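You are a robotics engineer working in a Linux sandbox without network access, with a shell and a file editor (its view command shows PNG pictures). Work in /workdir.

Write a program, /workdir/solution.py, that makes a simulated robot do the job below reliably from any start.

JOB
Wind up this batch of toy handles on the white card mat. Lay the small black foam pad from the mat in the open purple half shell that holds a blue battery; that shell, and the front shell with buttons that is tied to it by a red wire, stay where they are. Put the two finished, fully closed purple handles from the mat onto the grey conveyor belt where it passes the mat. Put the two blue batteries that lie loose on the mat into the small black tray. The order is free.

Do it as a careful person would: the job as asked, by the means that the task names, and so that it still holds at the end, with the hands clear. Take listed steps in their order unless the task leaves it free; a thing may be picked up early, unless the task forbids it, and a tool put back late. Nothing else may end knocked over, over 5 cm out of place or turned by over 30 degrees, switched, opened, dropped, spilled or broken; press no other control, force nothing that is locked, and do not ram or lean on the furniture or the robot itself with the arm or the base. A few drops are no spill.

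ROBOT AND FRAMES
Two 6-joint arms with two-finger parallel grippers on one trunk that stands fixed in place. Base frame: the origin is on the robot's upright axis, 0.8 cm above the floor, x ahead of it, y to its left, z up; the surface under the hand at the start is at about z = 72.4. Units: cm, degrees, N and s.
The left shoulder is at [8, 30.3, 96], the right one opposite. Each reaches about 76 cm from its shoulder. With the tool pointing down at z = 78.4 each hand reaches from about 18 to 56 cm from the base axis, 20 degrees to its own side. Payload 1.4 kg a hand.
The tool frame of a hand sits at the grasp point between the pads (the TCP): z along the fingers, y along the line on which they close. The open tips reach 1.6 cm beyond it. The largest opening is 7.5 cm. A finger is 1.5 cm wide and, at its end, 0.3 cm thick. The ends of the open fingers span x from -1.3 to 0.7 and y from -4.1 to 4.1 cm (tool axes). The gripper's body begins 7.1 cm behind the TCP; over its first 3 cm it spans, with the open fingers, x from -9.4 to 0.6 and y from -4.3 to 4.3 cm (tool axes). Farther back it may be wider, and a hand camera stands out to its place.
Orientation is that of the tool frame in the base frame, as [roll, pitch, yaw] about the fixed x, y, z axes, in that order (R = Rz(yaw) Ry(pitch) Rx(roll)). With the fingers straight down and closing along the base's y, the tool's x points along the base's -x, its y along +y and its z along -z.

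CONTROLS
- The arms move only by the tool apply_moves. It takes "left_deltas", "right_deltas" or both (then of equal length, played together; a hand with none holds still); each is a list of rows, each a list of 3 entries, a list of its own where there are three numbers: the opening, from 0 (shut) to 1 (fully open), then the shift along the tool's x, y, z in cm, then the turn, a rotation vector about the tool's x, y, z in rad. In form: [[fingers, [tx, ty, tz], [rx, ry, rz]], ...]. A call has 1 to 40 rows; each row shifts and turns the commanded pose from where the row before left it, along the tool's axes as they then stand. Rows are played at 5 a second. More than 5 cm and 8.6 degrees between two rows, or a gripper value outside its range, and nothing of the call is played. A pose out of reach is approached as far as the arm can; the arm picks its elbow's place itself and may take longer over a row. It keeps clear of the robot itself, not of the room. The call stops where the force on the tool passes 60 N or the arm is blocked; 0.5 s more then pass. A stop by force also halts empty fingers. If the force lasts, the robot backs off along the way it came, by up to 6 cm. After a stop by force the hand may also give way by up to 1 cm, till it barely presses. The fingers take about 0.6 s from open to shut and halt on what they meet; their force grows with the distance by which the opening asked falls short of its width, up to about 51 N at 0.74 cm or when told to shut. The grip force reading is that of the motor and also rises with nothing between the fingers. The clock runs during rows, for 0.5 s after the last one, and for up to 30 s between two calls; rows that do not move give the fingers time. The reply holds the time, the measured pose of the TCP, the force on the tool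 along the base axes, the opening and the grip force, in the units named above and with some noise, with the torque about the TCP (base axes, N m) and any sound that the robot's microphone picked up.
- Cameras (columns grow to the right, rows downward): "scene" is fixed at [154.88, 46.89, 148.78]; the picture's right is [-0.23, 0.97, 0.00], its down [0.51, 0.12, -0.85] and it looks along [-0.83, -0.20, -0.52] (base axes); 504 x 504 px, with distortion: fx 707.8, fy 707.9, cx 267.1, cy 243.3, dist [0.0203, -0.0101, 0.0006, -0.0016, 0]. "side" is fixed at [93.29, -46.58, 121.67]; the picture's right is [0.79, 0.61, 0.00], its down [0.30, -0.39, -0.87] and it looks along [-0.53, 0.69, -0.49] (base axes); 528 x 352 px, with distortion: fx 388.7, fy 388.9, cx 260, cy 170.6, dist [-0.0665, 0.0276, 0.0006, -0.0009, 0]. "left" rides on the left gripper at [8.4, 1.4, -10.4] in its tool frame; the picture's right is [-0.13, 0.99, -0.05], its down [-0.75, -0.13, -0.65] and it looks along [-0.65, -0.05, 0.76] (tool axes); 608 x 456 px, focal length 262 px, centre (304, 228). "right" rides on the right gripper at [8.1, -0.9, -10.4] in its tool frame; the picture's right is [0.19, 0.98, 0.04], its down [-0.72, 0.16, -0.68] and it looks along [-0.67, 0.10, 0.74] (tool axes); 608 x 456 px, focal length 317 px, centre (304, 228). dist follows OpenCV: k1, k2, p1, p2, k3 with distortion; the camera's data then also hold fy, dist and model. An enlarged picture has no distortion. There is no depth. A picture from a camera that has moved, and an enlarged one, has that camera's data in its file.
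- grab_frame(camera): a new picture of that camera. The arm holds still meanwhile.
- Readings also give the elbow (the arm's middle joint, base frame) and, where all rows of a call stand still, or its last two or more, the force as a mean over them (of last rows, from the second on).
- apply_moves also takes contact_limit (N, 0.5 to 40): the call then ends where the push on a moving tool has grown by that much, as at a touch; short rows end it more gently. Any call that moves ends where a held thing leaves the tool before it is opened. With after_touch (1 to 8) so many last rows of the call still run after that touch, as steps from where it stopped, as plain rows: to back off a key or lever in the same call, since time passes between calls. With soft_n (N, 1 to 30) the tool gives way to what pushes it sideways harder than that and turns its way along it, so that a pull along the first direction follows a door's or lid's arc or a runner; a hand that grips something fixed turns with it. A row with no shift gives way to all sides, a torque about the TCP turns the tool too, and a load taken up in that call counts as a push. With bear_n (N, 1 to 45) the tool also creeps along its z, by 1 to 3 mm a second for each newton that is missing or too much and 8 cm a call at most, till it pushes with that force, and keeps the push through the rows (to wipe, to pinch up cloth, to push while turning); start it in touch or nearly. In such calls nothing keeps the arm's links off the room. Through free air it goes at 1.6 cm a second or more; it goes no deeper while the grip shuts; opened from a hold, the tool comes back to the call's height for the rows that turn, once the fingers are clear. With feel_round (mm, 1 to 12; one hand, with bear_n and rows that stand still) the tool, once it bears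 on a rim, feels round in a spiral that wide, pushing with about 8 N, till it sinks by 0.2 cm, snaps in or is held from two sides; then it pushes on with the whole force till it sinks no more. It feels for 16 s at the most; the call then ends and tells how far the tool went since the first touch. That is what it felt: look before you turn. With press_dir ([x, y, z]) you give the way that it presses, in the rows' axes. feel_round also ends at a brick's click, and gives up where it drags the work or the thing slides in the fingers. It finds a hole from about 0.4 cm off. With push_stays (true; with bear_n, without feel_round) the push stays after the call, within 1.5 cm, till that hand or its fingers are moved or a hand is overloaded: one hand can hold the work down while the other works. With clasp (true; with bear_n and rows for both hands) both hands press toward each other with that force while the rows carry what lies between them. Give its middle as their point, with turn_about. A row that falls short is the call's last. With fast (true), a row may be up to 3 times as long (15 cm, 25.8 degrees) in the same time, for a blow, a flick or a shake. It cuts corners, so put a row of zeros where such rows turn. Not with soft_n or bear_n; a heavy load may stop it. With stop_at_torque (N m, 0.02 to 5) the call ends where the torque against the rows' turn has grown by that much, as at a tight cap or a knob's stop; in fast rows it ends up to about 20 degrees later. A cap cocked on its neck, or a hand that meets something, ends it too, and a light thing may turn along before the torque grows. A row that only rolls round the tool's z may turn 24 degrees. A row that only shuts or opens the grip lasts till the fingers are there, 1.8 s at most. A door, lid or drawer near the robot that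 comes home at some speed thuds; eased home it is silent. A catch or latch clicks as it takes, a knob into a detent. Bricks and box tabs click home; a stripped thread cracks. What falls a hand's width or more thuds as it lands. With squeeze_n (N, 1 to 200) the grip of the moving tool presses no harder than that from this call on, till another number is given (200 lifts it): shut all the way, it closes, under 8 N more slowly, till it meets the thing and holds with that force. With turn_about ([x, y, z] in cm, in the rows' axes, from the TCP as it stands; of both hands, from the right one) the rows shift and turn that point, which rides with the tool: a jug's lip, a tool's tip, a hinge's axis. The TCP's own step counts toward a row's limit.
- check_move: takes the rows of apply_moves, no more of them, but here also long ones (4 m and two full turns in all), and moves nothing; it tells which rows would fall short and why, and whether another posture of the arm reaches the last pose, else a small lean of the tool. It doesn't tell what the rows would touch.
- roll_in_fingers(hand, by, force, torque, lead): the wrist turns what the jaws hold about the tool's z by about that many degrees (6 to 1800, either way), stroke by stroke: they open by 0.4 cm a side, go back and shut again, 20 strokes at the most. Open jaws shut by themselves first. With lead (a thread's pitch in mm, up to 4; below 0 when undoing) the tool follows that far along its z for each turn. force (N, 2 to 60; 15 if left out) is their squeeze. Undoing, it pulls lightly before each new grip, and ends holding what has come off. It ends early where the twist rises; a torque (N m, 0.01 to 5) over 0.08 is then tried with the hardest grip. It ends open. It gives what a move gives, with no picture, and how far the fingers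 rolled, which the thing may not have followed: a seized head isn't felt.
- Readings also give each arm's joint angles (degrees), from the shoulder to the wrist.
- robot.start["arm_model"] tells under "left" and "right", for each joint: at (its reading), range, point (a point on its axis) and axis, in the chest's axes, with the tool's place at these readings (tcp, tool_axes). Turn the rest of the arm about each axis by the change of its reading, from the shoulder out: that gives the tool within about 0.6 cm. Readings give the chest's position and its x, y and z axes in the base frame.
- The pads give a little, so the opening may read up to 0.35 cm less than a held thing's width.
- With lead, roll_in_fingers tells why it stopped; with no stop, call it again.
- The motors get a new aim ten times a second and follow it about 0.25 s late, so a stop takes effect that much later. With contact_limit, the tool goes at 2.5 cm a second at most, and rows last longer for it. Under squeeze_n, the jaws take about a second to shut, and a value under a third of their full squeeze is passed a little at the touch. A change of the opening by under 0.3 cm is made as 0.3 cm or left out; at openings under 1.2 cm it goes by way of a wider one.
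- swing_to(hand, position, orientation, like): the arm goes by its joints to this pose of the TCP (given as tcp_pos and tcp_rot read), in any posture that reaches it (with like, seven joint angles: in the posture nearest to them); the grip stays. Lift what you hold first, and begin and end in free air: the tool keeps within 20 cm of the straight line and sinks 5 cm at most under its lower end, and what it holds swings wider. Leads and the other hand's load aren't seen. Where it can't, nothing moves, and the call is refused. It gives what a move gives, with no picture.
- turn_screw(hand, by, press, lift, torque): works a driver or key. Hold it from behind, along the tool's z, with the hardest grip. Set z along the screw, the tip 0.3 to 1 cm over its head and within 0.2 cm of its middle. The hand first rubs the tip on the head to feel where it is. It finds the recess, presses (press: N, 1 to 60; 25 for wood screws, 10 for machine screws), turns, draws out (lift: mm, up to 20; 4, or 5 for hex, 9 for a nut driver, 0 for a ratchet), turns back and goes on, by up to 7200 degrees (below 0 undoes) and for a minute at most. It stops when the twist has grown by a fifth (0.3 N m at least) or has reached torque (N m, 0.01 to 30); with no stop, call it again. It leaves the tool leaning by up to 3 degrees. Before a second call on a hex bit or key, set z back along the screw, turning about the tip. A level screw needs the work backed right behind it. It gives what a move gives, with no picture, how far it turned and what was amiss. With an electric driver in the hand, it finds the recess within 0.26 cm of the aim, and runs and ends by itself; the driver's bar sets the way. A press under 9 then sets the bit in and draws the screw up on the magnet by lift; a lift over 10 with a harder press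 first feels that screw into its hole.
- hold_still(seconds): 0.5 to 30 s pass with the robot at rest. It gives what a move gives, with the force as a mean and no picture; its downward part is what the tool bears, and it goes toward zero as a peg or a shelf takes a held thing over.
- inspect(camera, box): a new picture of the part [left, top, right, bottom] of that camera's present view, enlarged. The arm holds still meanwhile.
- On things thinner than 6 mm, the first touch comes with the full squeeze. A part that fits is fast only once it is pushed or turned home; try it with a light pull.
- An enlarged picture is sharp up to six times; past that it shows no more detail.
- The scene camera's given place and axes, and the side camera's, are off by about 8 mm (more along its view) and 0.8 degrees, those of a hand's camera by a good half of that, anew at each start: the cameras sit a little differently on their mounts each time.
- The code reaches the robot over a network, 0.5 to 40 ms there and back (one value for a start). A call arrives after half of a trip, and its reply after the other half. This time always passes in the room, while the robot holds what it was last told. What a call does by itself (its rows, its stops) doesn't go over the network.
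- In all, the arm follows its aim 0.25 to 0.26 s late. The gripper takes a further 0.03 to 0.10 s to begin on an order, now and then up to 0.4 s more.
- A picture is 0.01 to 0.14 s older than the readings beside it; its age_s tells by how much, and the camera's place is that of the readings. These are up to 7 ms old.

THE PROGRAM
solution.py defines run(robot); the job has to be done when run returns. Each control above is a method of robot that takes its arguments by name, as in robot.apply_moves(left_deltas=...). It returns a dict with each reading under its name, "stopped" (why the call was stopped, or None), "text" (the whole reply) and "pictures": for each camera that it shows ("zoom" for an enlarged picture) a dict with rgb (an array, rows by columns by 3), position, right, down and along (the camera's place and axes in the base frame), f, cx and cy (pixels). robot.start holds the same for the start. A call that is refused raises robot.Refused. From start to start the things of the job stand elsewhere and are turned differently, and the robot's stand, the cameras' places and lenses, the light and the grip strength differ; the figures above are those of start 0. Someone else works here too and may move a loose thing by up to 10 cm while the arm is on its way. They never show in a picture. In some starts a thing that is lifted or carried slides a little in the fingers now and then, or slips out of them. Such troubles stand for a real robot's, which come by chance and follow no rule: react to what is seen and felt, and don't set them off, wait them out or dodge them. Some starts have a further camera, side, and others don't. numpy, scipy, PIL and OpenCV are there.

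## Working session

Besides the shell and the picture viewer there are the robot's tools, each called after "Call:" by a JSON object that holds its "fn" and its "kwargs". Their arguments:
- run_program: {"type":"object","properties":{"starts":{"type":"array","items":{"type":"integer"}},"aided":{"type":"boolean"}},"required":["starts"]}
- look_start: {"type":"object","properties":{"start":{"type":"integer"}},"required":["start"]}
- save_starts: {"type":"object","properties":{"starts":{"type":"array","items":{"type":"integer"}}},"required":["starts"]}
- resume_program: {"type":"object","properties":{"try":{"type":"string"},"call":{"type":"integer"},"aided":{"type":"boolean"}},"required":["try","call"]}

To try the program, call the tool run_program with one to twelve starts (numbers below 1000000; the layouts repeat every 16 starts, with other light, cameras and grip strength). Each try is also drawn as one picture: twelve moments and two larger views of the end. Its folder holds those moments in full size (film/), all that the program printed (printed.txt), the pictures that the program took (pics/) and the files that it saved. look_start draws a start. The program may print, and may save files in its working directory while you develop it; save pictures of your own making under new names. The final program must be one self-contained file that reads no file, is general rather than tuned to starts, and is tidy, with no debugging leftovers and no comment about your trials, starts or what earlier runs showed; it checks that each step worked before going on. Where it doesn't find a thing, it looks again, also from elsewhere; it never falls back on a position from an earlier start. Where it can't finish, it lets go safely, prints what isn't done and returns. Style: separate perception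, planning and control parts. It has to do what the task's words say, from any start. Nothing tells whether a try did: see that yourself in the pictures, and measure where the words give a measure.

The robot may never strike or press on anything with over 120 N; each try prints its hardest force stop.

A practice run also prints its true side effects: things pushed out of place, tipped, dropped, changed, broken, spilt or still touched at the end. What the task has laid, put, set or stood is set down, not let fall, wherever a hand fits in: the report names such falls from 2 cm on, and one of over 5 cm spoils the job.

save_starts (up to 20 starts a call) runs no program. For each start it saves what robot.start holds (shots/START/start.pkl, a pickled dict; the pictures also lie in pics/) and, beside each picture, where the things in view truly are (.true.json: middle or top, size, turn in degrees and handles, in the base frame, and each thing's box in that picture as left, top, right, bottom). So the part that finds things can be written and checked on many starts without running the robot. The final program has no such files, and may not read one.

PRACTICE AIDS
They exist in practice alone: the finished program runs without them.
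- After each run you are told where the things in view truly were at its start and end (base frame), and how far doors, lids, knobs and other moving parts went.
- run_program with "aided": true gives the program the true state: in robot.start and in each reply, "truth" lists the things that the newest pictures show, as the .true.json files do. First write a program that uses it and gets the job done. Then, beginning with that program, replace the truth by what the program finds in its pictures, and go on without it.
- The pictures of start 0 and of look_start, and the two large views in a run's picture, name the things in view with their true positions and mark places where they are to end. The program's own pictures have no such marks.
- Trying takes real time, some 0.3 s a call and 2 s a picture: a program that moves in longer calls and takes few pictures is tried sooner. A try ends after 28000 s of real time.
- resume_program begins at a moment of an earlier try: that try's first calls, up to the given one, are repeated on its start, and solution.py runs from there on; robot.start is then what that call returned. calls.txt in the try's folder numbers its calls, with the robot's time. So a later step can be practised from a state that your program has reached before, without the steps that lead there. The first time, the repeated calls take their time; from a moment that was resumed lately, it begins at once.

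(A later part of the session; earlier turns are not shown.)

```bash
cd /workdir && cat src/a_geom.py src/b_view.py src/c_calib.py
```

```text
"""Wind up a batch of toy handles: pad into the open shell, handles onto the belt,
loose batteries into the black tray.

Parts: geometry, perception, planning, control, job.  Lengths are in cm and angles
in radians; a pose is a 4 x 4 matrix in the base frame.
"""
from dataclasses import dataclass, replace
from itertools import product

import cv2
import numpy as np
from scipy import ndimage
from scipy.optimize import least_squares, minimize
from scipy.spatial.transform import Rotation

DEG = np.pi / 180
UP = np.array([0.0, 0.0, 1.0])
TIP_REACH = 1.6         # how far the fingertips reach beyond the TCP
MAX_OPENING = 7.5
MAT_SHAPE = 1.53        # length of the mat over its width
MAT_WIDTH = 32.2        # the width of mat with which the shapes of the things go


# ======================================================================================
# Geometry
# ======================================================================================

def make_pose(axes, place):
    axes, place = np.asarray(axes, float), np.asarray(place, float)
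    pose = np.zeros(np.broadcast_shapes(axes.shape[:-2], place.shape[:-1]) + (4, 4))
    pose[..., :3, :3], pose[..., :3, 3], pose[..., 3, 3] = axes, place, 1.0
    return pose


def turn(vector):
    vector = np.asarray(vector, float)
    return Rotation.from_rotvec(vector.reshape(-1, 3)).as_matrix().reshape(vector.shape + (3,))


def turn_vector(matrix):
    return Rotation.from_matrix(matrix).as_rotvec()


def shifted(pose, shift):
    return make_pose(pose[..., :3, :3], pose[..., :3, 3] + shift)


def nudged(pose, change):
    """The pose shifted by change[:3] and turned about its own origin by change[3:]."""
    return make_pose(turn(change[3:]) @ pose[:3, :3], pose[:3, 3] + change[:3])


def difference(start, end):
    """The change that nudges one pose into another."""
    return np.r_[(end - start)[:3, 3], turn_vector(end[:3, :3] @ start[:3, :3].T)]


def between(start, end, shares):
    """Poses at a column of shares of the straight way from one pose to another."""
    changes = shares * difference(start, end)
    return make_pose(turn(changes[:, 3:]) @ start[:3, :3], start[:3, 3] + changes[:, :3])


def transform(pose, points):
    return points @ np.swapaxes(pose[..., :3, :3], -1, -2) + pose[..., None, :3, 3]


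def heading(yaw):
    return np.stack([np.cos(yaw), np.sin(yaw), np.zeros_like(yaw, float)], -1)


def wrapped(angle, period=2 * np.pi):
    return (angle + period / 2) % period - period / 2


def unit(vector):
    return vector / np.linalg.norm(vector, axis=-1, keepdims=True)


def dot(a, b):
    return np.sum(a * b, axis=-1)


def combinations(*values):
    """Every combination of the given values, as one flat array for each of them."""
    return [grid.ravel() for grid in np.meshgrid(*values, indexing="ij")]


class Kinematics:
    """Closed-form model of an arm.  Its joints: azimuth, shoulder, elbow, wrist pitch,
    wrist swing and roll, the last two counted from the middle of their ranges."""

    def __init__(self, model, chest):
        point, axis = np.array(model["point"]) + chest, np.array(model["axis"])
        at, span = np.radians(model["at"]), np.radians(model["range"])
        outward = np.cross(axis[1], UP)
        upper, fore = point[3] - point[1], point[4] - point[3]
        link = point[5] - point[4]
        link -= axis[5] * (link @ axis[5])
        self.base = np.array([point[0][0], point[0][1], point[1][2]])
        self.shoulder = (point[1] - point[0]) @ outward
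        self.upper, self.fore, self.link = (np.linalg.norm(v) for v in (upper, fore, link))
        self.crook = np.arctan2(fore @ outward, fore[2]) - at[1] - at[3]
        self.tool = np.array(model["tool_axes"]) @ (model["tcp"] + chest - point[4] - link)
        swing, roll = np.ptp(span[5:], axis=1) / 2
        self.limits = np.array([np.sort(span[0] * axis[0][2]), span[1], span[3], span[4],
                                [-swing, swing], [-roll, roll]])

    def chain(self, joints):
        """The places of shoulder, elbow, pitch joint and wrist, and the tool's pose."""
        azimuth, shoulder, elbow, pitch, swing, roll = joints
        outward, sideways = heading(azimuth), heading(azimuth + np.pi / 2)
        points = [self.base + self.shoulder * outward]
        for length, angle in ((self.upper, shoulder), (self.fore, shoulder + elbow + self.crook),
                              (self.link, shoulder + elbow + pitch)):
            along = np.sin(angle) * outward + np.cos(angle) * UP
            points.append(points[-1] + length * along)
        inward = np.cos(angle) * outward - np.sin(angle) * UP
        across = np.cos(swing) * sideways - np.sin(swing) * along
        axes = np.column_stack([np.cos(roll) * inward + np.sin(roll) * across,
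                                np.cos(roll) * across - np.sin(roll) * inward,
                                np.cos(swing) * along + np.sin(swing) * sideways])
        return np.array(points), make_pose(axes, points[-1] + axes @ self.tool)

    def forward(self, joints):
        return self.chain(joints)[1]

    def inverse(self, poses, offsets=np.zeros(6)):
        """Joints for the poses, less the offsets, and their least margin to a limit
        (below 0: out of reach)."""
        x, z = poses[..., :3, 0], poses[..., :3, 2]
        wrist = poses[..., :3, 3] - poses[..., :3, :3] @ self.tool - self.base
        azimuth = np.arctan2(wrist[..., 1], wrist[..., 0])
        outward, sideways = heading(azimuth), heading(azimuth + np.pi / 2)
        swing = np.arcsin(np.clip(dot(z, sideways), -1, 1))
        slope = np.arctan2(dot(z, outward), z[..., 2]) % (2 * np.pi)
        inward = np.cos(slope)[..., None] * outward - np.sin(slope)[..., None] * UP
        roll = np.arctan2(dot(x, np.cross(z, inward)), dot(x, inward))
        out = dot(wrist, outward) - self.shoulder - self.link * np.sin(slope)
        rise = wrist[..., 2] - self.link * np.cos(slope)
        stretch = ((out ** 2 + rise ** 2 - self.upper ** 2 - self.fore ** 2)
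                   / (2 * self.upper * self.fore))
        bend = np.arccos(np.clip(stretch, -1, 1))
        shoulder = np.arctan2(out, rise) - np.arctan2(self.fore * np.sin(bend),
                                                      self.upper + self.fore * np.cos(bend))
        elbow = bend - self.crook
        joints = np.stack([azimuth, shoulder, elbow, slope - shoulder - elbow, swing, roll], -1)
        joints -= offsets
        margin = np.minimum(joints - self.limits[:, 0], self.limits[:, 1] - joints).min(-1)
        return joints, np.minimum(margin, (bend - offsets[2] - 14 * DEG) / 2)


@dataclass(eq=False)
class Box:
    """An area of the bench or a box that stands on it.  Its length lies along yaw."""
    centre: np.ndarray
    yaw: float
    length: float
    width: float
    height: float = 0.0

    @property
    def axes(self):
        cos, sin = np.cos(self.yaw), np.sin(self.yaw)
        return np.array([[cos, -sin, 0], [sin, cos, 0], [0, 0, 1]])

    @property
    def pose(self):
        return make_pose(self.axes, self.centre)

    def at(self, along=0.0, across=0.0, up=0.0):
        local = np.stack(np.broadcast_arrays(along, across, up), -1)
        return local @ self.axes.T + self.centre

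    def local(self, points):
        return (points - self.centre) @ self.axes

    def distance(self, points):
        """Level distance of points from the outline, below 0 inside it."""
        beyond = np.abs(self.local(points)[..., :2]) - [self.length / 2, self.width / 2]
        return np.linalg.norm(np.maximum(beyond, 0), axis=-1) + np.minimum(beyond.max(-1), 0)

    def corners(self):
        along, across, up = combinations([-0.5, 0.5], [-0.5, 0.5], [0.0, 1.0])
        return self.at(along * self.length, across * self.width, up * self.height)

    def grown(self, margin):
        return replace(self, length=self.length + 2 * margin, width=self.width + 2 * margin)

    def put(self, pose):
        return replace(self, centre=pose[:3, 3], yaw=np.arctan2(pose[1, 0], pose[0, 0]))

    def lifted_to(self, z):
        return replace(self, centre=np.array([*self.centre[:2], z]))


# Sections of a finger from its tip back: tool z, least x, greatest x, thickness.
FINGER = np.array([[1.6, -0.4, 0.4, 0.27], [0.8, -1.0, 0.55, 0.38], [0.0, -1.6, 0.7, 0.48],
                   [-1.0, -2.3, 0.7, 0.66], [-2.5, -3.3, 0.7, 1.2], [-4.5, -5.5, 0.7, 2.0],
                   [-6.0, -9.4, 0.7, 2.6], [-7.1, -9.4, 0.7, 2.6]])


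def finger_corners(opening):
    """Corners of both fingers in the tool frame, by finger, section and corner
    (inner back, inner front, outer front, outer back)."""
    z, back, front, thickness = FINGER.T
    inner, outer = np.full_like(z, opening / 2), opening / 2 + thickness
    corners = np.array([[back, inner, z], [front, inner, z], [front, outer, z], [back, outer, z]])
    return np.stack([corners, corners * [[1], [-1], [1]]]).transpose(0, 3, 1, 2)


# ======================================================================================
# Perception: pictures and shapes in them
# ======================================================================================

class Raster:
    """A level area of the bench as a grid of pixels, seen from above."""

    def __init__(self, area, scale):
        self.area, self.scale = area, scale
        self.size = (int(area.length * scale), int(area.width * scale))
        corner = area.at(*(-(np.array(self.size) - 1) / (2 * scale)))
        self.matrix = np.column_stack([area.pose[:3, :2] / scale, corner])

    def points(self, pixels=None):
        if pixels is None:
            pixels = np.stack(np.meshgrid(*map(np.arange, self.size)), -1)
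        return pixels @ self.matrix[:, :2].T + self.matrix[:, 2]

    def pixels(self, points):
        return self.area.local(points)[..., :2] * self.scale + (np.array(self.size) - 1) / 2

    def cast(self, camera, points):
        """The pixels that points above the raster cover, as seen from a camera's place."""
        rays = points - camera
        return self.pixels(camera + rays * (self.area.centre[2] - camera[2]) / np.minimum(rays[..., 2:], -0.1))

    def sample(self, image, points):
        return sample(image, self.pixels(points))


@dataclass
class View:
    """A picture with its camera's pose (axes: right, down, along) and its usable pixels."""
    rgb: np.ndarray
    pose: np.ndarray
    lens: np.ndarray
    usable: np.ndarray

    @classmethod
    def of(cls, picture):
        axes = np.column_stack([picture["right"], picture["down"], picture["along"]])
        lens = np.array([[picture["f"], 0, picture["cx"] - 0.5],
                         [0, picture["f"], picture["cy"] - 0.5], [0, 0, 1]])
        return cls(picture["rgb"].astype(np.float32),
                   make_pose(turn(turn_vector(axes)), picture["position"]), lens,
                   np.ones(picture["rgb"].shape[:2], np.float32))

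    @property
    def size(self):
        return np.array(self.rgb.shape[1::-1])

    def project(self, points):
        seen = (points - self.pose[:3, 3]) @ self.pose[:3, :3] @ self.lens.T
        return seen[..., :2] / np.maximum(seen[..., 2:], 0.5)

    def rays(self, points):
        """Unit directions towards points, in the camera's axes."""
        return unit((points - self.pose[:3, 3]) @ self.pose[:3, :3])

    def flat(self, raster):
        """The picture laid onto a raster, and where on the raster it is usable."""
        matrix = raster.matrix - np.outer(self.pose[:3, 3], [0, 0, 1])
        warp = self.lens @ self.pose[:3, :3].T @ matrix
        shrink = self.lens[0, 0] / np.linalg.norm(raster.area.centre - self.pose[:3, 3]) / raster.scale
        rgb = blurred(self.rgb, 0.4 * shrink) if shrink > 1.2 else self.rgb
        rgb, usable = (cv2.warpPerspective(image, warp, raster.size,
                                           flags=cv2.INTER_LINEAR | cv2.WARP_INVERSE_MAP)
                       for image in (rgb, self.usable))
        ahead = (raster.points() - self.pose[:3, 3]) @ self.pose[:3, 2] > 0
        return rgb, (usable > 0.99) & ahead


def blurred(image, sigma):
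    return cv2.GaussianBlur(np.asarray(image, np.float32), (0, 0), sigma)


def spread(mask, radius):
    """The mask grown by a radius in pixels, or shrunk by a negative one."""
    disc = cv2.getStructuringElement(cv2.MORPH_ELLIPSE, (2 * round(abs(radius)) + 1,) * 2)
    return (cv2.dilate if radius > 0 else cv2.erode)(mask.astype(np.uint8), disc) > 0


def sample(image, pixels):
    pixels = np.asarray(pixels, np.float32)
    table = pixels.reshape(-1, pixels.shape[-2] if pixels.ndim > 1 else 1, 2)
    values = cv2.remap(np.asarray(image, np.float32), table, None, cv2.INTER_LINEAR)
    return values.reshape(pixels.shape[:-1] + image.shape[2:])


def fill_hull(image, pixels, value):
    hull = cv2.convexHull(np.round(np.clip(pixels, -2e4, 2e4)).astype(np.int32))
    cv2.fillConvexPoly(image, hull, value)


def on_plane(pose, rays, z):
    """Where a camera's rays meet the level plane at height z."""
    directions = rays @ pose[:3, :3].T
    return pose[:3, 3] + directions * ((z - pose[2, 3]) / directions[..., 2:])


def tiling(pixels, size):
    """Overlapping boxes, a quarter of a picture wide, that cover the pixels."""
    tile = size // 4
    first = np.clip(pixels.min(0), 0, size - tile)
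    last = np.clip(pixels.max(0) - tile, first, size - tile)
    counts = np.ceil((last - first) / (tile - 6)).astype(int) + 1
    corners = np.stack(combinations(*map(np.linspace, first, last, counts)), -1).astype(int)
    return [[*corner, *corner + tile] for corner in corners
            if ((pixels > corner) & (pixels < corner + tile)).all(1).any()]


def stitched(tiles):
    """Overlapping enlargements of one camera as one view, with their exposures evened out."""
    lens = tiles[0].lens.copy()
    centres = np.array([tile.lens[:2, 2] for tile in tiles])
    lens[:2, 2] = centres.max(0)
    size = tuple((np.ptp(centres, axis=0) + tiles[0].size).astype(int))
    parts = [[cv2.warpAffine(image, (lens @ np.linalg.inv(tile.lens))[:2], size)
              for image in (tile.rgb, tile.usable)] for tile in tiles]
    equations, sides = [0.01 * np.eye(len(parts))], [np.zeros(len(parts))]
    for i, (first, first_seen) in enumerate(parts):
        for j, (second, second_seen) in enumerate(parts[:i]):
            shared = first_seen * second_seen > 0.99
            if shared.sum() > 50:
                equations.append(np.eye(len(parts))[[i]] - np.eye(len(parts))[[j]])
                sides.append([np.log((second[shared].mean() + 1) / (first[shared].mean() + 1))])
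    gains = np.exp(np.linalg.lstsq(np.vstack(equations), np.concatenate(sides), rcond=None)[0])
    total, weights = 0.0, 0.0
    for gain, (rgb, seen) in zip(gains, parts):
        weight = np.minimum(cv2.distanceTransform(np.uint8(seen > 0.99), cv2.DIST_L2, 3), 80)
        total, weights = total + float(gain) * rgb * weight[..., None], weights + weight
    return View(total / np.maximum(weights, 1e-6)[..., None], tiles[0].pose, lens,
< truncated lines 344-377 >
...  Each of the layers is a
    margin round the box with the weight that the evidence within that margin gets."""
    best, most = None, -np.inf
    for yaw in yaws:
        sums = box_sums(raster, evidence, yaw, [(length + 2 * margin, width + 2 * margin)
                                                for length, width in sizes for margin, _ in layers])
        for size in sizes:
            score = sum(weight * next(sums) for _, weight in layers)
            _, top, _, place = cv2.minMaxLoc(score, None if allowed is None else np.uint8(allowed))
            if top > most:
                best, most = Box(raster.points(np.array(place)), yaw, *size), top
    return best, most


def climbed(score, steps, precision):
    """The peak of a score near zero, sought in first steps of the given sizes."""
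    simplex = np.vstack([np.zeros(len(steps)), np.diag(steps)])
    return minimize(lambda x: -score(x), simplex[0], method="Nelder-Mead",
                    options={"initial_simplex": simplex, "xatol": precision, "fatol": np.inf}).x


def find_mat(view, z):
    """The card mat as it would lie at height z, its length pointing to the robot's left,
    and the colour of its white.  It is the white sheet on which the purple things lie."""
    raster = Raster(Box(np.array([45.0, 0.0, z]), 0.0, 150, 240), 2)
    colours = Colours(*view.flat(raster))
    bright = colours.grey > 0.75 * np.percentile(colours.grey[colours.seen], 97)
    crowded = blurred(colours.purple, 16) * blurred(bright, 16) ** 2
    if crowded.max() < 1e-3:
        return None
    middle = raster.points(np.array(cv2.minMaxLoc(crowded)[3]))

    raster = Raster(Box(middle, 0.0, 100, 100), 2)
    rgb, seen = view.flat(raster)
    grey, distance = rgb.mean(-1), np.linalg.norm(raster.points() - middle, axis=-1)
    near = seen & (distance < 10)
    white = np.median(rgb[near & (grey >= np.percentile(grey[near], 60))], axis=0)
    purple = spread(Colours(rgb, seen, white / white.mean()).purple, 2)
    evidence = np.clip((grey / white.mean() - 0.7) / 0.2, -1.5, 1) * (seen & ~purple)

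    def outline(width, yaws):
        box, score = best_box(raster, evidence, [(MAT_SHAPE * width, width)], yaws,
                              ((0.0, 2.0), (1.0, -1.0), (-1.0, -1.0)), distance < 20)
        return score / width, box

    mat = max((outline(width, np.arange(0, 180, 3) * DEG) for width in np.arange(26.5, 43)),
              key=lambda fit: fit[0])[1]
    mat = max((outline(width, mat.yaw + np.arange(-3, 3.1, 0.5) * DEG)
               for width in mat.width + np.arange(-2, 3)), key=lambda fit: fit[0])[1]
    if mat.pose[:2, 1] @ mat.centre[:2] > 0:
        mat.yaw += np.pi
    return mat, white / white.mean()


# ======================================================================================
# Perception: where the cameras and hands truly are
# ======================================================================================

def gripper_mask(view, mount, opening):
    """The pixels of a hand camera's view that its own gripper covers."""
    own = replace(view, pose=mount)
    mask = np.zeros(view.usable.shape, np.uint8)
    for finger in finger_corners(opening):
        for k in range(len(finger) - 1):
            fill_hull(mask, own.project(finger[k:k + 2].reshape(-1, 3)), 1)
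    body = np.stack(combinations([-9.4, 0.7], [-5.5, 5.5], [-6.0, -16.0]), -1)
    fill_hull(mask, own.project(body), 1)
    return spread(mask, 0.012 * view.lens[0, 0])


def arm_mask(view, kinematics, joints):
    """The pixels of the scene camera's view that an arm covers."""
    points, tool = kinematics.chain(joints)
    points = np.vstack([points, transform(tool, np.array([[5.0, 0, -12], [-5.0, 0, -12], [-2.0, 0, -3]]))])
    mask = np.zeros(view.usable.shape, np.uint8)
    for point in np.linspace(points[:-1], points[1:], 12).reshape(-1, 3):
        radius = 6.0 * view.lens[0, 0] / np.linalg.norm(point - view.pose[:3, 3])
        cv2.circle(mask, np.clip(view.project(point), -2e4, 2e4).astype(int).tolist(), int(radius), 1, -1)
    return mask > 0


def mount_shift(views, mount, opening):
    """How far a hand camera sits from its given place, by the outline of the dark
    fingers against the backgrounds of several views."""
    own = replace(views[0], pose=mount)
    lightest = blurred(np.max([view.rgb.max(-1) for view in views], axis=0), 0.7)
    corners = finger_corners(opening)
    outline = np.concatenate([corners[:, 3::-1, 0], corners[:, :1, 1], corners[:, :5, 2]], axis=1)
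    steps = (np.arange(5)[:, None] + 0.5) / 5

    def contrast(shifts, gap):
        pixels = own.project(outline - shifts[:, None, None])[..., None, :]
        edges = np.diff(pixels, axis=2)
        outward = gap * unit(edges)[..., ::-1] * np.array([[1, -1], [-1, 1]])[:, None, None]
        outside, inside = (sample(lightest, (pixels[:, :, :-1] + steps * edges + side * outward)
                                  .reshape(len(shifts), -1, 2)) for side in (1, -1))
        return np.tanh((outside - inside) / 100).mean(1)

    sideways = np.arange(-1.3, 1.31, 0.08)
    shifts = np.stack(combinations(sideways, sideways, np.arange(-2.1, 2.2, 0.3)), -1)
    shifts = shifts @ mount[:3, :3].T
    first = shifts[contrast(shifts, 2.0).argmax()]
    return first + climbed(lambda x: contrast((first + x)[None], 0.7)[0], [0.06] * 3, 0.003)


def detail(rgb, seen, scale):
    """The fine print of a flat picture, free of its lighting."""
    grey = np.log(rgb.mean(-1) + 25) * seen
    fine, coarse = (blurred(grey, sigma * scale) / np.maximum(blurred(seen, sigma * scale), 1e-3)
                    for sigma in (0.07, 0.4))
    return np.float32(np.tanh((fine - coarse) / 0.15) * seen)


class MatPrint:
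    """The print of the mat as the scene camera sees it: the landmark for the hand cameras."""

    PATCH = 11

    def __init__(self, closeup, mat, white):
        self.raster = Raster(mat.grown(4), 10)
        self.white = white
        self.image, flat = self.prepared(*closeup.flat(self.raster))
        self.flat = flat & (mat.distance(self.raster.points()) < 1.0)
        corners = cv2.goodFeaturesToTrack(self.image, 700, 0.003, 8, blockSize=9,
                                          mask=np.uint8(spread(self.flat, -self.PATCH)))
        self.corners = corners.reshape(-1, 2).astype(int)

    def prepared(self, rgb, seen):
        colours = Colours(rgb, seen, self.white)
        raised = spread(spread(colours.purple | colours.blue, -4), 7)
        return detail(rgb, seen & ~raised, self.raster.scale), seen & ~raised

    def rough_pairs(self, view):
        """Points of the mat and the view's rays to them, however wrong the view's pose is."""
        wide = Raster(self.raster.area.grown(12), self.raster.scale)
        sift = cv2.SIFT_create(3000)
        found = [sift.detectAndCompute(np.uint8(127 + 127 * image), np.uint8(spread(flat, -4)))
                 for image, flat in ((self.image, self.flat), self.prepared(*view.flat(wide)))]
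        (marks, known), (spots, seen) = found
        if min(len(marks), len(spots)) < 10:
            return np.zeros((0, 3)), np.zeros((0, 3))
        pairs = [best for best, second in cv2.BFMatcher().knnMatch(seen, known, k=2)
                 if best.distance < 0.85 * second.distance
                 and abs(wrapped(spots[best.queryIdx].angle - marks[best.trainIdx].angle, 360)) < 30]
        here = np.reshape([marks[pair.trainIdx].pt for pair in pairs], (-1, 2))
        there = np.reshape([spots[pair.queryIdx].pt for pair in pairs], (-1, 2))
        return self.consistent(self.raster.points(here), wide.points(there), view, 0.3)

    def fine_pairs(self, view, reach):
        """The same, exactly, for a view whose pose puts the print within reach (cm)."""
        image, flat = self.prepared(*view.flat(self.raster))
        reach, half = int(reach * self.raster.scale), self.PATCH
        padded, flat = np.pad(image, reach + half), spread(flat, -half)
        steep = unit(view.pose[:3, 3] - self.raster.points(self.corners))[:, 2] > 0.35
        here, there = [], []
        for col, row in self.corners[steep & flat[self.corners[:, 1], self.corners[:, 0]]]:
            patch = self.image[row - half:row + half + 1, col - half:col + half + 1]
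            window = padded[row:row + 2 * (reach + half) + 1, col:col + 2 * (reach + half) + 1]
            likeness = cv2.matchTemplate(window, patch, cv2.TM_CCOEFF_NORMED)
            _, top, _, (x, y) = cv2.minMaxLoc(likeness)
            if top > 0.6 and 0 < x < 2 * reach and 0 < y < 2 * reach:
                before, after = likeness[[y, y - 1], [x - 1, x]], likeness[[y, y + 1], [x + 1, x]]
                between = (after - before) / (2 * (2 * top - before - after) + 1e-6)
                here.append((col, row))
                there.append(between + (col + x - reach, row + y - reach))
        here, there = (self.raster.points(np.reshape(p, (-1, 2))) for p in (here, there))
        return self.consistent(here, there, view, 0.07 + 0.005 * reach)

    @staticmethod
    def consistent(points, apparent, view, tolerance):
        keep = np.zeros(len(points), bool)
        if len(points) >= 8:
            warp, inliers = cv2.findHomography(apparent[:, :2], points[:, :2], cv2.RANSAC,
                                               tolerance, maxIters=20000)
            if warp is not None:
                keep = inliers.ravel() > 0
        return points[keep], view.rays(apparent[keep])


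class Eye:
    """A hand camera: its mount on the tool and the steady errors of the arm that bears it."""

    def __init__(self, kinematics, given_mount):
        self.kinematics, self.given_mount, self.mount = kinematics, given_mount, given_mount
        self.offsets, self.twist = np.zeros(6), np.zeros(3)

    @property
    def true_mount(self):
        return make_pose(turn(self.twist), np.zeros(3)) @ self.mount

    def pose(self, joints):
        return self.kinematics.forward(joints + self.offsets) @ self.true_mount


class Sighting:
    """A hand camera's view with its joint readings, and its rays to marks of the mat's print."""

    def __init__(self, eye, view, opening):
        self.eye, self.view, self.opening = eye, view, opening
        self.joints = eye.kinematics.inverse(view.pose @ np.linalg.inv(eye.given_mount))[0]
        self.reset()

    def reset(self):
        self.scene_rays = self.rays = np.zeros((0, 3))
        self.view.pose = self.eye.pose(self.joints)
        self.view.usable = np.float32(~gripper_mask(self.view, self.eye.mount, self.opening))

    @property
    def tool(self):
        return self.view.pose @ np.linalg.inv(self.eye.true_mount)

    def misses(self, pose, points, rays):
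        """By how many standard errors the rays of a camera at that pose miss the points."""
        return (replace(self.view, pose=pose).rays(points) - rays) / 0.002


class Bench:
    """The common frame of all cameras: the mat, as the scene camera sees it."""

    SLACK = np.repeat([0.2, 0.4 * DEG], 3)      # of a hand camera on a calibrated arm
    DOUBT = np.repeat([8.0, 4.0 * DEG], 3)      # the same before the calibration

    def __init__(self, overview, closeup, mat, white):
        self.given_pose, self.overview, self.closeup = overview.pose, overview, closeup
        self.mat, self.white = mat, white
        self.print = MatPrint(closeup, mat, white)

    @property
    def z(self):
        return self.mat.centre[2]

    def locate(self, sighting, rough=False):
        """Correct a sighting's pose by the print in it.  Tells whether that worked."""
        doubt = self.DOUBT if rough else self.SLACK
        if rough:
            self.aim(sighting, *self.print.rough_pairs(sighting.view), doubt, 8.0)
        self.aim(sighting, *self.print.fine_pairs(sighting.view, 2.0 if rough else 1.0), doubt, 3.0)
        self.aim(sighting, *self.print.fine_pairs(sighting.view, 0.4), doubt, 2.0)
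        return len(sighting.rays) > 0

    def aim(self, sighting, points, rays, doubt, tolerance):
        if len(points) < 10:
            return
        expected = sighting.eye.pose(sighting.joints)
        change = least_squares(
            lambda x: np.r_[x, sighting.misses(nudged(expected, doubt * x), points, rays).ravel()],
            np.zeros(6), loss="soft_l1", f_scale=tolerance, max_nfev=60).x
        pose = nudged(expected, doubt * change)
        good = np.linalg.norm(sighting.misses(pose, points, rays), axis=1) < tolerance
        if good.sum() >= 10 and np.linalg.norm(change) < 7:
            sighting.view.pose = pose
            sighting.scene_rays, sighting.rays = self.overview.rays(points[good]), rays[good]

    def adjust(self, sightings):
        """Fit the scene camera's pose, the bench's height and the arms' errors together."""
        sightings = [sighting for sighting in sightings if len(sighting.rays)]
        eyes = list(dict.fromkeys(sighting.eye for sighting in sightings))
        ends = np.cumsum([3, 3, 1, 9 * len(eyes)])

        def adopt(x):
            shift, twist, rise, errors, slacks = np.split(x, ends)
            for eye, error in zip(eyes, errors.reshape(-1, 9)):
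                eye.offsets, eye.twist = 1.5 * DEG * error[:6], 0.6 * DEG * error[6:]
            change = np.r_[self.given_pose[:3, :3] @ (shift * [0.8, 0.8, 2.0]), 0.8 * DEG * twist]
            return (nudged(self.given_pose, change), self.z + 10 * rise[0],
                    self.SLACK * slacks.reshape(-1, 6))

        def residuals(x):
            pose, z, slacks = adopt(x)
            return np.concatenate([x] + [
                sighting.misses(nudged(sighting.eye.pose(sighting.joints), slack),
                                on_plane(pose, sighting.scene_rays, z), sighting.rays).ravel()
                for sighting, slack in zip(sightings, slacks)])

        pose, z, _ = adopt(least_squares(residuals, np.zeros(ends[-1] + 6 * len(sightings)),
                                         method="lm", xtol=1e-4, ftol=1e-5).x)
        left, right = on_plane(pose, self.overview.rays(self.mat.at(np.array([10.0, -10.0]))), z)
        along = (left - right) / 20
        self.mat = Box((left + right) / 2, np.arctan2(along[1], along[0]),
                       *np.linalg.norm(along) * np.array([self.mat.length, self.mat.width]))
        self.overview.pose = self.closeup.pose = pose
        self.print = MatPrint(self.closeup, self.mat, self.white)

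    def calibrate(self, sightings):
        """Settle the frame, the camera mounts and the arms' errors from a round of views."""
        for eye in {sighting.eye for sighting in sightings}:
            views = [sighting.view for sighting in sightings if sighting.eye is eye]
            eye.mount = shifted(eye.given_mount, mount_shift(views, eye.given_mount, MAX_OPENING))
        for stage in range(3):
            if stage:
                self.adjust(sightings)
            for sighting in sightings:
                sighting.reset()
                self.locate(sighting, rough=not stage)
```

```bash
cd /workdir && cat src/d_things.py
```

```text
# ======================================================================================
# Perception: the things of the job
# ======================================================================================

def rings(sections, arc=(0, 360)):
    """Points on a round body.  A section is its place along the axis, height and radius."""
    angles = np.radians(np.arange(arc[0], arc[1] + 1, 30))
    return np.array([[along, radius * np.cos(angle), height + radius * np.sin(angle)]
                     for along, height, radius in sections for angle in angles])


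def slab(length, width, height):
    return np.stack(combinations([-length / 2, length / 2], [-width / 2, width / 2], [height]), -1)


def blue_evidence(colours, scale):
    """Blue, and the glare on it: what lies between blue parts and is lighter than they are."""
    blue, radius = colours.blue, 0.55 * scale
    lighter = colours.grey * blurred(blue, radius) > blurred(colours.grey * blue, radius)
    glare = spread(spread(blue, radius), -radius) & lighter
    return np.select([blue, glare], [1.0, 0.5], colours.purple - 1.0)


def purple_evidence(colours, _):
    body = ndimage.binary_fill_holes(spread(spread(colours.purple, 1), -1))
    return np.where(body, 1.0, colours.blue - 1.0)


def black_evidence(colours, _):
    tint = np.maximum(np.abs(colours.greenish) / 0.075, np.abs(colours.bluish) / 0.25)
    return np.clip(np.minimum(2 - 2 * tint, (125 - colours.grey) / 20), -1, 1)


def tray_evidence(colours, scale):
    return np.where(colours.blue, 0.5, black_evidence(colours, scale))


def belt_evidence(colours, scale):
    grey = ((colours.cool + colours.bluish > 0.08) & (colours.bluish > 0) & (colours.bluish < 0.25)
            & (colours.grey > 65))
    return np.where(grey, 1.0, spread(colours.purple, 0.7 * scale) - 1.0)


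@dataclass(eq=False)
class Kind:
    """A kind of thing: the corners of its shape, and which colours speak for it (1)
    or against it (-1)."""
    name: str
    shape: np.ndarray
    evidence: object = None

    def placed(self, centre, yaw, scale):
        return Thing(centre, yaw, *scale * np.ptp(self.shape, axis=0), self)


@dataclass(eq=False)
class Thing(Box):
    kind: Kind = None

    def points(self):
        scale = [self.length, self.width, self.height] / np.ptp(self.kind.shape, axis=0)
        return self.at(*(self.kind.shape * scale).T)

    def moved(self, along, across, swing):
        """Shifted, and turned so that its ends swing by that much."""
        return replace(self, centre=self.at(along, across), yaw=self.yaw + 2 * swing / self.length)


BODY = [(-8.2, 1.15, 1.15), (3.9, 1.75, 1.75), (8.2, 1.95, 1.15)]
HANDLE = Kind("handle", rings(BODY), purple_evidence)
OPEN_SHELL = Kind("open shell", rings(BODY, (180, 360)), purple_evidence)
FRONT_SHELL = Kind("front shell", rings([(x, 0, r + 0.1) for x, _, r in BODY], (0, 180)),
                   purple_evidence)
BATTERY = Kind("battery", rings([(-2.4, 0.65, 0.65), (2.4, 0.65, 0.65)]), blue_evidence)
TRAY = Kind("tray", np.vstack([slab(10.6, 4.8, 0), slab(11.8, 5.9, 1.6)]), tray_evidence)
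PAD = Kind("foam pad", np.vstack([slab(3.3, 1.3, 0), slab(3.3, 1.3, 1.0)]), black_evidence)
HAMMER_HEAD = Kind("hammer's head", np.vstack([slab(10.5, 4.6, 0), slab(10.5, 4.6, 3.7)]))
HAMMER_SHAFT = Kind("hammer's shaft", np.vstack([slab(24, 4.2, 0), slab(24, 4.2, 3.4)]))
PAD_SEAT = 0.5          # height of the ribs in the open shell, as a share of its own


class Silhouettes:
    """What several views say about one kind of thing near one place."""

    def __init__(self, views, white, thing, others=()):
        self.raster = Raster(Box(thing.centre, thing.yaw + np.pi / 2, thing.width, thing.length)
                             .grown(2.5 + 1.5 * thing.height), 10)
        self.layers = []
        for view in views:
            camera = view.pose[:3, 3]
            colours = Colours(*view.flat(self.raster), white)
            seen = np.uint8(colours.seen & steep(view, self.raster))
            evidence = np.float32(thing.kind.evidence(colours, self.raster.scale))
            for other in others:
                outline = self.raster.cast(camera, other.points())
                if other.kind is thing.kind:
                    fill_hull(evidence, outline, -0.3)
                elif other.distance(thing.centre) > 0 or other.length < thing.length:
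                    fill_hull(seen, outline, 0)
            maps = np.stack([evidence * seen, seen, np.ones_like(seen)], -1)
            if seen.any():
                self.layers.append((camera, np.float32(np.cumsum(maps, axis=1) - maps / 2)))

    def sums(self, thing):
        """For each view: the evidence, the seen area and the whole area in the thing's outline."""
        sums, points = np.zeros((len(self.layers), 3)), thing.points()
        for k, (camera, table) in enumerate(self.layers):
            hull = cv2.convexHull(np.float32(self.raster.cast(camera, points)))[:, 0]
            edges = np.roll(hull, -1, axis=0) - hull
            places = hull[:, None] + edges[:, None] * (np.arange(24)[:, None] + 0.5) / 24
            sums[k] = edges[:, 1] @ sample(table, np.clip(places, 0, np.array(self.raster.size) - 1)).mean(1)
        return sums / self.raster.scale ** 2

    def evidence(self, thing):
        return self.sums(thing)[:, 0].sum()

    def support(self, thing):
        """The share of the thing's seen outline that has its colour, and how many views'
        worth of it is seen."""
        evidence, seen, area = self.sums(thing).T
        return 0.5 + 0.5 * evidence.sum() / max(seen.sum(), 1.0), (seen / np.maximum(area, 1)).sum()

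    def fitted(self, thing, give=0.0):
        """The thing where it fits best; its size may give by that share."""
        def changed(x):
            scale = 1 + give * np.tanh(x[3:].sum())
            return replace(thing.moved(*2.5 * np.tanh(x[:3] / 2.5)), length=scale * thing.length,
                           width=scale * thing.width, height=scale * thing.height)

        return changed(climbed(lambda x: self.evidence(changed(x)) - 0.1 * x @ x,
                               [0.5] * (4 if give else 3), 0.02))

    def best_fit(self, guesses):
        return max((self.fitted(guess, 0.08) for guess in guesses), key=self.evidence)


class PadEdges:
    """The pad is as black as the print that it may lie on, so it is known by its sharp
    edges with plain, dark faces between them."""

    EDGES = np.array([(a, a | bit) for a in range(8) for bit in (1, 2, 4) if not a & bit])

    def __init__(self, views, pad, reach):
        self.raster, self.reach = Raster(Box(pad.centre, 0.0, 12, 12), 20), reach
        distance = pad.distance(self.raster.points())
        near = distance < 1.5
        self.layers = []
        for view in views:
            rgb, seen = view.flat(self.raster)
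            if (seen & steep(view, self.raster))[distance < 2 * reach - 0.9].mean() > 0.9:
                shade = np.log(rgb.max(-1) + 10)
                black = min(np.percentile(shade[near], 60),
                            np.log(0.4 * np.percentile(view.rgb[::8, ::8], 98) + 10))
                dark = blurred(np.minimum(shade, black + 0.5), 1.0)
                flaws = (np.tanh(np.hypot(*np.gradient(blurred(dark, 1.0))) / 0.03) ** 2
                         + 3 * np.clip((shade - black - 0.45) / 0.3, 0, 1))
                self.layers.append((view.pose[:3, 3], dark, np.float32(flaws)))

    def scores(self, pad, shifts=np.zeros((1, 3)), gap=1.5):
        """How well the views show the pad, up to 1, at each of the shifts."""
        offsets = shifts[:, None, :2] * self.raster.scale
        edges = pad.corners()[self.EDGES]
        middles = pad.local(edges.mean(1)) - pad.height / 2 * UP
        along, across = combinations(np.linspace(-0.4, 0.4, 8), [-0.27, 0, 0.27])
        faces = pad.at(along * pad.length, across * pad.width, pad.height)
        sides, ends, flawed = np.zeros((3, len(shifts)))
        for camera, dark, flaws in self.layers:
            towards = pad.local(camera) - pad.height / 2 * UP - middles
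            visible = (np.round(middles, 3) * towards > 0).any(1)
            long = np.ptp(self.EDGES[visible], axis=1) == 4
            first, last = self.raster.cast(camera, edges[visible]).transpose(1, 0, 2)[:, :, None]
            places = first + (last - first) * np.linspace(0.1, 0.9, 8)[:, None]
            normals = gap * unit(last - first)[..., ::-1] * [1, -1]
            one, other = (sample(dark, offsets + (places + side * normals).reshape(-1, 2))
                          for side in (1, -1))
            steps = np.abs(np.tanh((one - other) / 0.07).reshape(len(shifts), -1, 8).mean(-1))
            sides += steps[:, long].mean(1)
            ends += np.average(steps, axis=1, weights=np.linalg.norm(last - first, axis=(1, 2)) * ~long)
            flawed += sample(flaws, offsets + self.raster.cast(camera, faces)).mean(1)
        return (np.minimum(sides, ends) - flawed) / max(len(self.layers), 1)

    def searched(self, pad, yaws):
        steps = np.arange(-self.reach, self.reach + 0.01, 0.12)
        shifts = np.stack(combinations(steps, steps, [0.0]), -1)
        scores = np.array([self.scores(replace(pad, yaw=yaw), shifts, 2.5) for yaw in yaws])
        yaw, shift = np.unravel_index(scores.argmax(), scores.shape)
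        pad = replace(pad, centre=pad.centre + shifts[shift], yaw=yaws[yaw])

        def changed(x):
            return replace(pad.moved(*x[:3]), width=pad.width + 0.35 * np.tanh(3 * x[3]),
                           height=pad.height + 0.35 * np.tanh(3 * x[4]))

        pad = changed(climbed(lambda x: self.scores(changed(x))[0], [0.1] * 5, 0.01))
        return pad, self.scores(pad)[0]


def steep(view, raster):
    """Where a view looks down steeply enough to tell places."""
    return unit(view.pose[:3, 3] - raster.points())[..., 2] > 0.4


@dataclass
class Layout:
    """What lies where on the bench."""
    mat: Box
    belt: Box
    things: list

    def all(self, kind):
        return [thing for thing in self.things if thing.kind is kind]

    def one(self, kind):
        return next(iter(self.all(kind)), None)

    def without(self, *gone):
        return replace(self, things=[thing for thing in self.things
                                     if not any(thing is other for other in gone)])


class Finder:
    """Finds the things of the job in a set of located views."""

    def __init__(self, bench, views):
        self.mat, self.white, self.views = bench.mat, bench.white, views
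        self.scale = bench.mat.width / MAT_WIDTH

    def layout(self):
        cells = {battery: self.shell_round(battery) for battery in self.batteries()}
        things = self.purple_things([shell for shell in cells.values() if shell])
        things += [battery for battery in cells
                   if not cells[battery] and all(other.distance(battery.centre) > 0 for other in things)]
        things += self.trays(things) + self.hammer_parts()
        things += self.laid_pads(things) or self.loose_pads(things)
        return Layout(self.mat, self.belt(), things)

    def tracked(self, thing, others):
        """The thing as the views show it near its known place, or None if it isn't there."""
        if thing.kind is PAD and thing.centre[2] > self.mat.centre[2] + 0.1:
            return next(iter(self.laid_pads(others)), None)
        if thing.kind is PAD:
            found, score = PadEdges(self.views, thing, 0.48).searched(thing, [thing.yaw])
            DBG('track pad', round(score, 2), thing.local(found.centre))
            return thing.put(found.pose) if score > 0.3 else None
        shown = Silhouettes(self.views, self.white, thing, others)
        found = shown.fitted(thing)
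        share, seen = shown.support(found)
        DBG('track', thing.kind.name, round(share, 2), round(seen, 2), thing.local(found.centre), round((found.yaw-thing.yaw)/DEG))
        moved = np.linalg.norm(found.corners() - thing.corners(), axis=1).max()
        return found if share > 0.45 and seen > 0.1 and moved < 2.0 else None

    def gone(self, thing, others):
        """Whether the views show the place of a thing, and too little of the thing there."""
        share, seen = Silhouettes(self.views, self.white, thing, others).support(thing)
        return seen > 0.4 and share < 0.4

    def fused(self, raster, evidence):
        """The mean evidence of the views on a raster."""
        total, count = 0.0, 0.3
        for view in self.views:
            colours = Colours(*view.flat(raster), self.white)
            seen = colours.seen & steep(view, raster)
            total, count = total + evidence(colours, raster.scale) * seen, count + seen
        return total / count

    def candidates(self, kind, raster, evidence, allowed, least, count, layers=((0.0, 1.0),)):
        """Places where the evidence has the outline of a kind, the best first."""
        points, evidence, allowed = raster.points(), evidence.copy(), allowed.copy()
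        model = kind.placed(self.mat.centre, 0.0, self.scale)
        size = (0.95 * model.length, 0.85 * model.width)
        for _ in range(count):
            box, score = best_box(raster, evidence, [size], np.arange(0, np.pi, min(1.4 / size[0], 0.3)),
                                  layers, allowed)
            DBG('cand', kind.name, round(score / size[0] / size[1], 2)) if kind in (TRAY, HAMMER_HEAD) else None
            if score < least * size[0] * size[1]:
                return
            yield replace(model, centre=box.lifted_to(self.mat.centre[2]).centre, yaw=box.yaw)
            distance = box.distance(points)
            evidence[distance < 0.3], allowed[distance < 0.3] = evidence.min(), False

    def shell_round(self, battery):
        """The open shell that holds a battery, or None if the battery lies loose."""
        guesses = [OPEN_SHELL.placed(battery.at(along * self.scale), battery.yaw + half, self.scale)
                   for along, half in ((-1.1, 0), (1.1, np.pi))]
        shown = Silhouettes(self.views, self.white, guesses[0].moved(1.1, 0, 0))
        shell = shown.best_fit(guesses)
        DBG('shell?', round(shown.support(shell)[0], 2), shell.local(battery.centre))
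        holds = shell.distance(battery.centre) < -0.25 * shell.width
        return shell if holds and shown.support(shell)[0] > 0.6 else None

    def purple_things(self, open_shells):
        """The open shell on the mat, the front shell beside it, and the handles."""
        zone = Box(self.mat.at(-4, -6, 1.3 * self.scale), self.mat.yaw,
                   self.mat.length + 10, self.mat.width + 28)
        raster = Raster(zone.grown(9), 3)
        points, evidence = raster.points(), self.fused(raster, purple_evidence)
        for shell in open_shells:
            evidence[shell.distance(points) < 0] = -1
        bars = list(self.candidates(HANDLE, raster, evidence, zone.distance(points) < 0, 0.02, 6))
        for shell in sorted(open_shells, key=lambda shell: self.mat.distance(shell.centre))[:1]:
            front = min(bars, key=lambda bar: np.linalg.norm(bar.centre - shell.centre), default=None)
            if front is not None and np.linalg.norm(front.centre - shell.centre) < 8:
                bars[bars.index(front)] = FRONT_SHELL.placed(front.centre, front.yaw, self.scale)
            bars.append(OPEN_SHELL.placed(shell.centre, shell.yaw, self.scale))
        for k, bar in enumerate(bars):
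            shown = Silhouettes(self.views, self.white, bar, bars[:k] + bars[k + 1:])
            halves = [0] if bar.kind is OPEN_SHELL else [0, np.pi]
            bars[k] = shown.best_fit(replace(bar, yaw=bar.yaw + half) for half in halves)
        return bars

    def confirmed(self, candidates, others):
        found = []
        for thing in candidates:
            shown = Silhouettes(self.views, self.white, thing, others + found)
            thing = shown.fitted(thing, 0.08)
            share, seen = shown.support(thing)
            if share > 0.65 and seen > 0.5:
                found.append(thing)
        return found

    def batteries(self):
        raster = Raster(self.mat.grown(22).lifted_to(self.mat.centre[2] + 0.8), 4)
        allowed = self.mat.local(raster.points())[..., 0] < self.mat.length / 2
        evidence = self.fused(raster, blue_evidence)
        return self.confirmed(self.candidates(BATTERY, raster, evidence, allowed, 0.1, 6), [])

    def trays(self, others):
        """The black box that stands out from its surroundings on this side of the belt."""
        raster = Raster(self.mat.grown(30).lifted_to(self.mat.centre[2] + 1.0), 2)
        bench = Box(self.mat.at(-0.5 * self.mat.length, 2.0), self.mat.yaw, 44, self.mat.width)
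        found = self.candidates(TRAY, raster, self.fused(raster, tray_evidence),
                                bench.distance(raster.points()) < 0, 0.7, 1,
                                ((0.0, 1.0), (1.0, 1.0), (2.3, -1.0)))
        return self.confirmed(found, others)

    def hammer_parts(self):
        """The hammer is in the way: a head with yellow tape, and a black shaft on the mat."""
        raster = Raster(self.mat.grown(12).lifted_to(self.mat.centre[2] + 2.2 * self.scale), 3)
        distance = self.mat.distance(raster.points())
        yellow = blurred(self.fused(raster, lambda colours, _: colours.yellow), 2 * raster.scale)
        black = np.where(distance < 0, self.fused(raster, black_evidence), -1)
        yaws, reaches = np.arange(0, 360, 2) * DEG, self.scale * np.arange(9, 24)[:, None]
        for head in self.candidates(HAMMER_HEAD, raster, yellow, distance < 8, 0.03, 5):
            shafts = raster.sample(black, head.centre + heading(yaws)[:, None] * reaches).mean(1)
            yaw = yaws[shafts.argmax()]
            DBG('hammer', round(shafts.max(), 2))
            if shafts.max() > 0.45:
                return [replace(head, yaw=yaw + np.pi / 2),
                        HAMMER_SHAFT.placed(head.centre, yaw, self.scale).moved(13 * self.scale, 0, 0)]
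        return []

    def laid_pads(self, others):
        """The pad in the open shell: a black stretch between its purple rims."""
        pads = []
        for shell in (thing for thing in others if thing.kind is OPEN_SHELL):
            pad = PAD.placed(shell.at(up=PAD_SEAT * shell.height), shell.yaw, self.scale)
            raster = Raster(Box(shell.at(up=0.72 * shell.height), shell.yaw,
                                0.85 * shell.length, 0.7 * pad.width), 10)
            black = ndimage.uniform_filter1d(self.fused(raster, black_evidence).mean(0),
                                             int(8 * pad.length), mode="constant", cval=-1)
            DBG('laid pad', round(black.max(), 2), (black.argmax() - len(black) / 2) / 10)
            if black.max() > 0.2:
                pads.append(pad.moved((black.argmax() - len(black) / 2) / raster.scale, 0, 0))
        return pads

    def loose_pads(self, others):
        raster = Raster(self.mat.grown(-0.5).lifted_to(self.mat.centre[2] + 0.3), 6)
        disc = cv2.getStructuringElement(cv2.MORPH_ELLIPSE, (19, 19))

        def darkness(colours, _):
            """Small spots that are black on white, or blacker than the black print."""
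            if colours.seen.sum() < 100:
                return 0.0
            shade = np.float32(np.log(colours.grey))
            white = np.percentile(shade[colours.seen], 97)
            black = np.median(np.append(shade[colours.seen & (shade < white - 0.7)], white - 1.3))
            on_white, on_black = (cv2.morphologyEx(np.minimum(shade, np.float32(most)),
                                                   cv2.MORPH_BLACKHAT, disc) for most in (white, black))
            return np.clip(np.maximum((on_white - 0.9) / 0.3, on_black / 0.35), 0, 1)

        allowed = np.ones(raster.size[::-1], bool)
        evidence = self.fused(raster, darkness)
        for other in others:
            evidence[other.distance(raster.points()) < 0.3 * other.height] = 0
        streaks = [next(box_sums(raster, evidence, yaw, [(11, 0.5)])) / 5.5
                   for yaw in np.arange(0, 180, 6) * DEG]
        evidence = np.maximum(evidence - 1.3 * np.max(streaks, axis=0), 0)
        fits = [PadEdges(self.views, pad, 1.2).searched(pad, np.arange(0, 180, 6) * DEG)
                for pad in self.candidates(PAD, raster, evidence, allowed, 0.01, 8)]
        return [pad for pad, score in sorted(fits, key=lambda fit: fit[1])[-1:] if score > 0.52]

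    def belt(self):
        """The stretch of the belt along the mat, from its near edge on."""
        raster = Raster(self.mat.grown(16), 3)
        evidence = self.fused(raster, belt_evidence)
        along, across = combinations(np.linspace(-0.75, 0.5, 60) * self.mat.length,
                                     np.linspace(-2.75, 2.75, 12))
        edges = [Box(self.mat.at(0, -self.mat.width / 2 - gap), self.mat.yaw + skew, 0, 0)
                 for gap, skew in zip(*combinations(np.arange(-2, 10, 0.25), np.arange(-12, 13) * DEG))]
        steps = [np.mean(raster.sample(evidence, edge.at(along, across)) * -np.sign(across))
                 for edge in edges]
        edge, width = edges[np.argmax(steps)], 0.7 * self.mat.width
        return Box(edge.at(0, -width / 2, -0.2), edge.yaw, self.mat.length, width) if max(steps) > 0.15 else None
```

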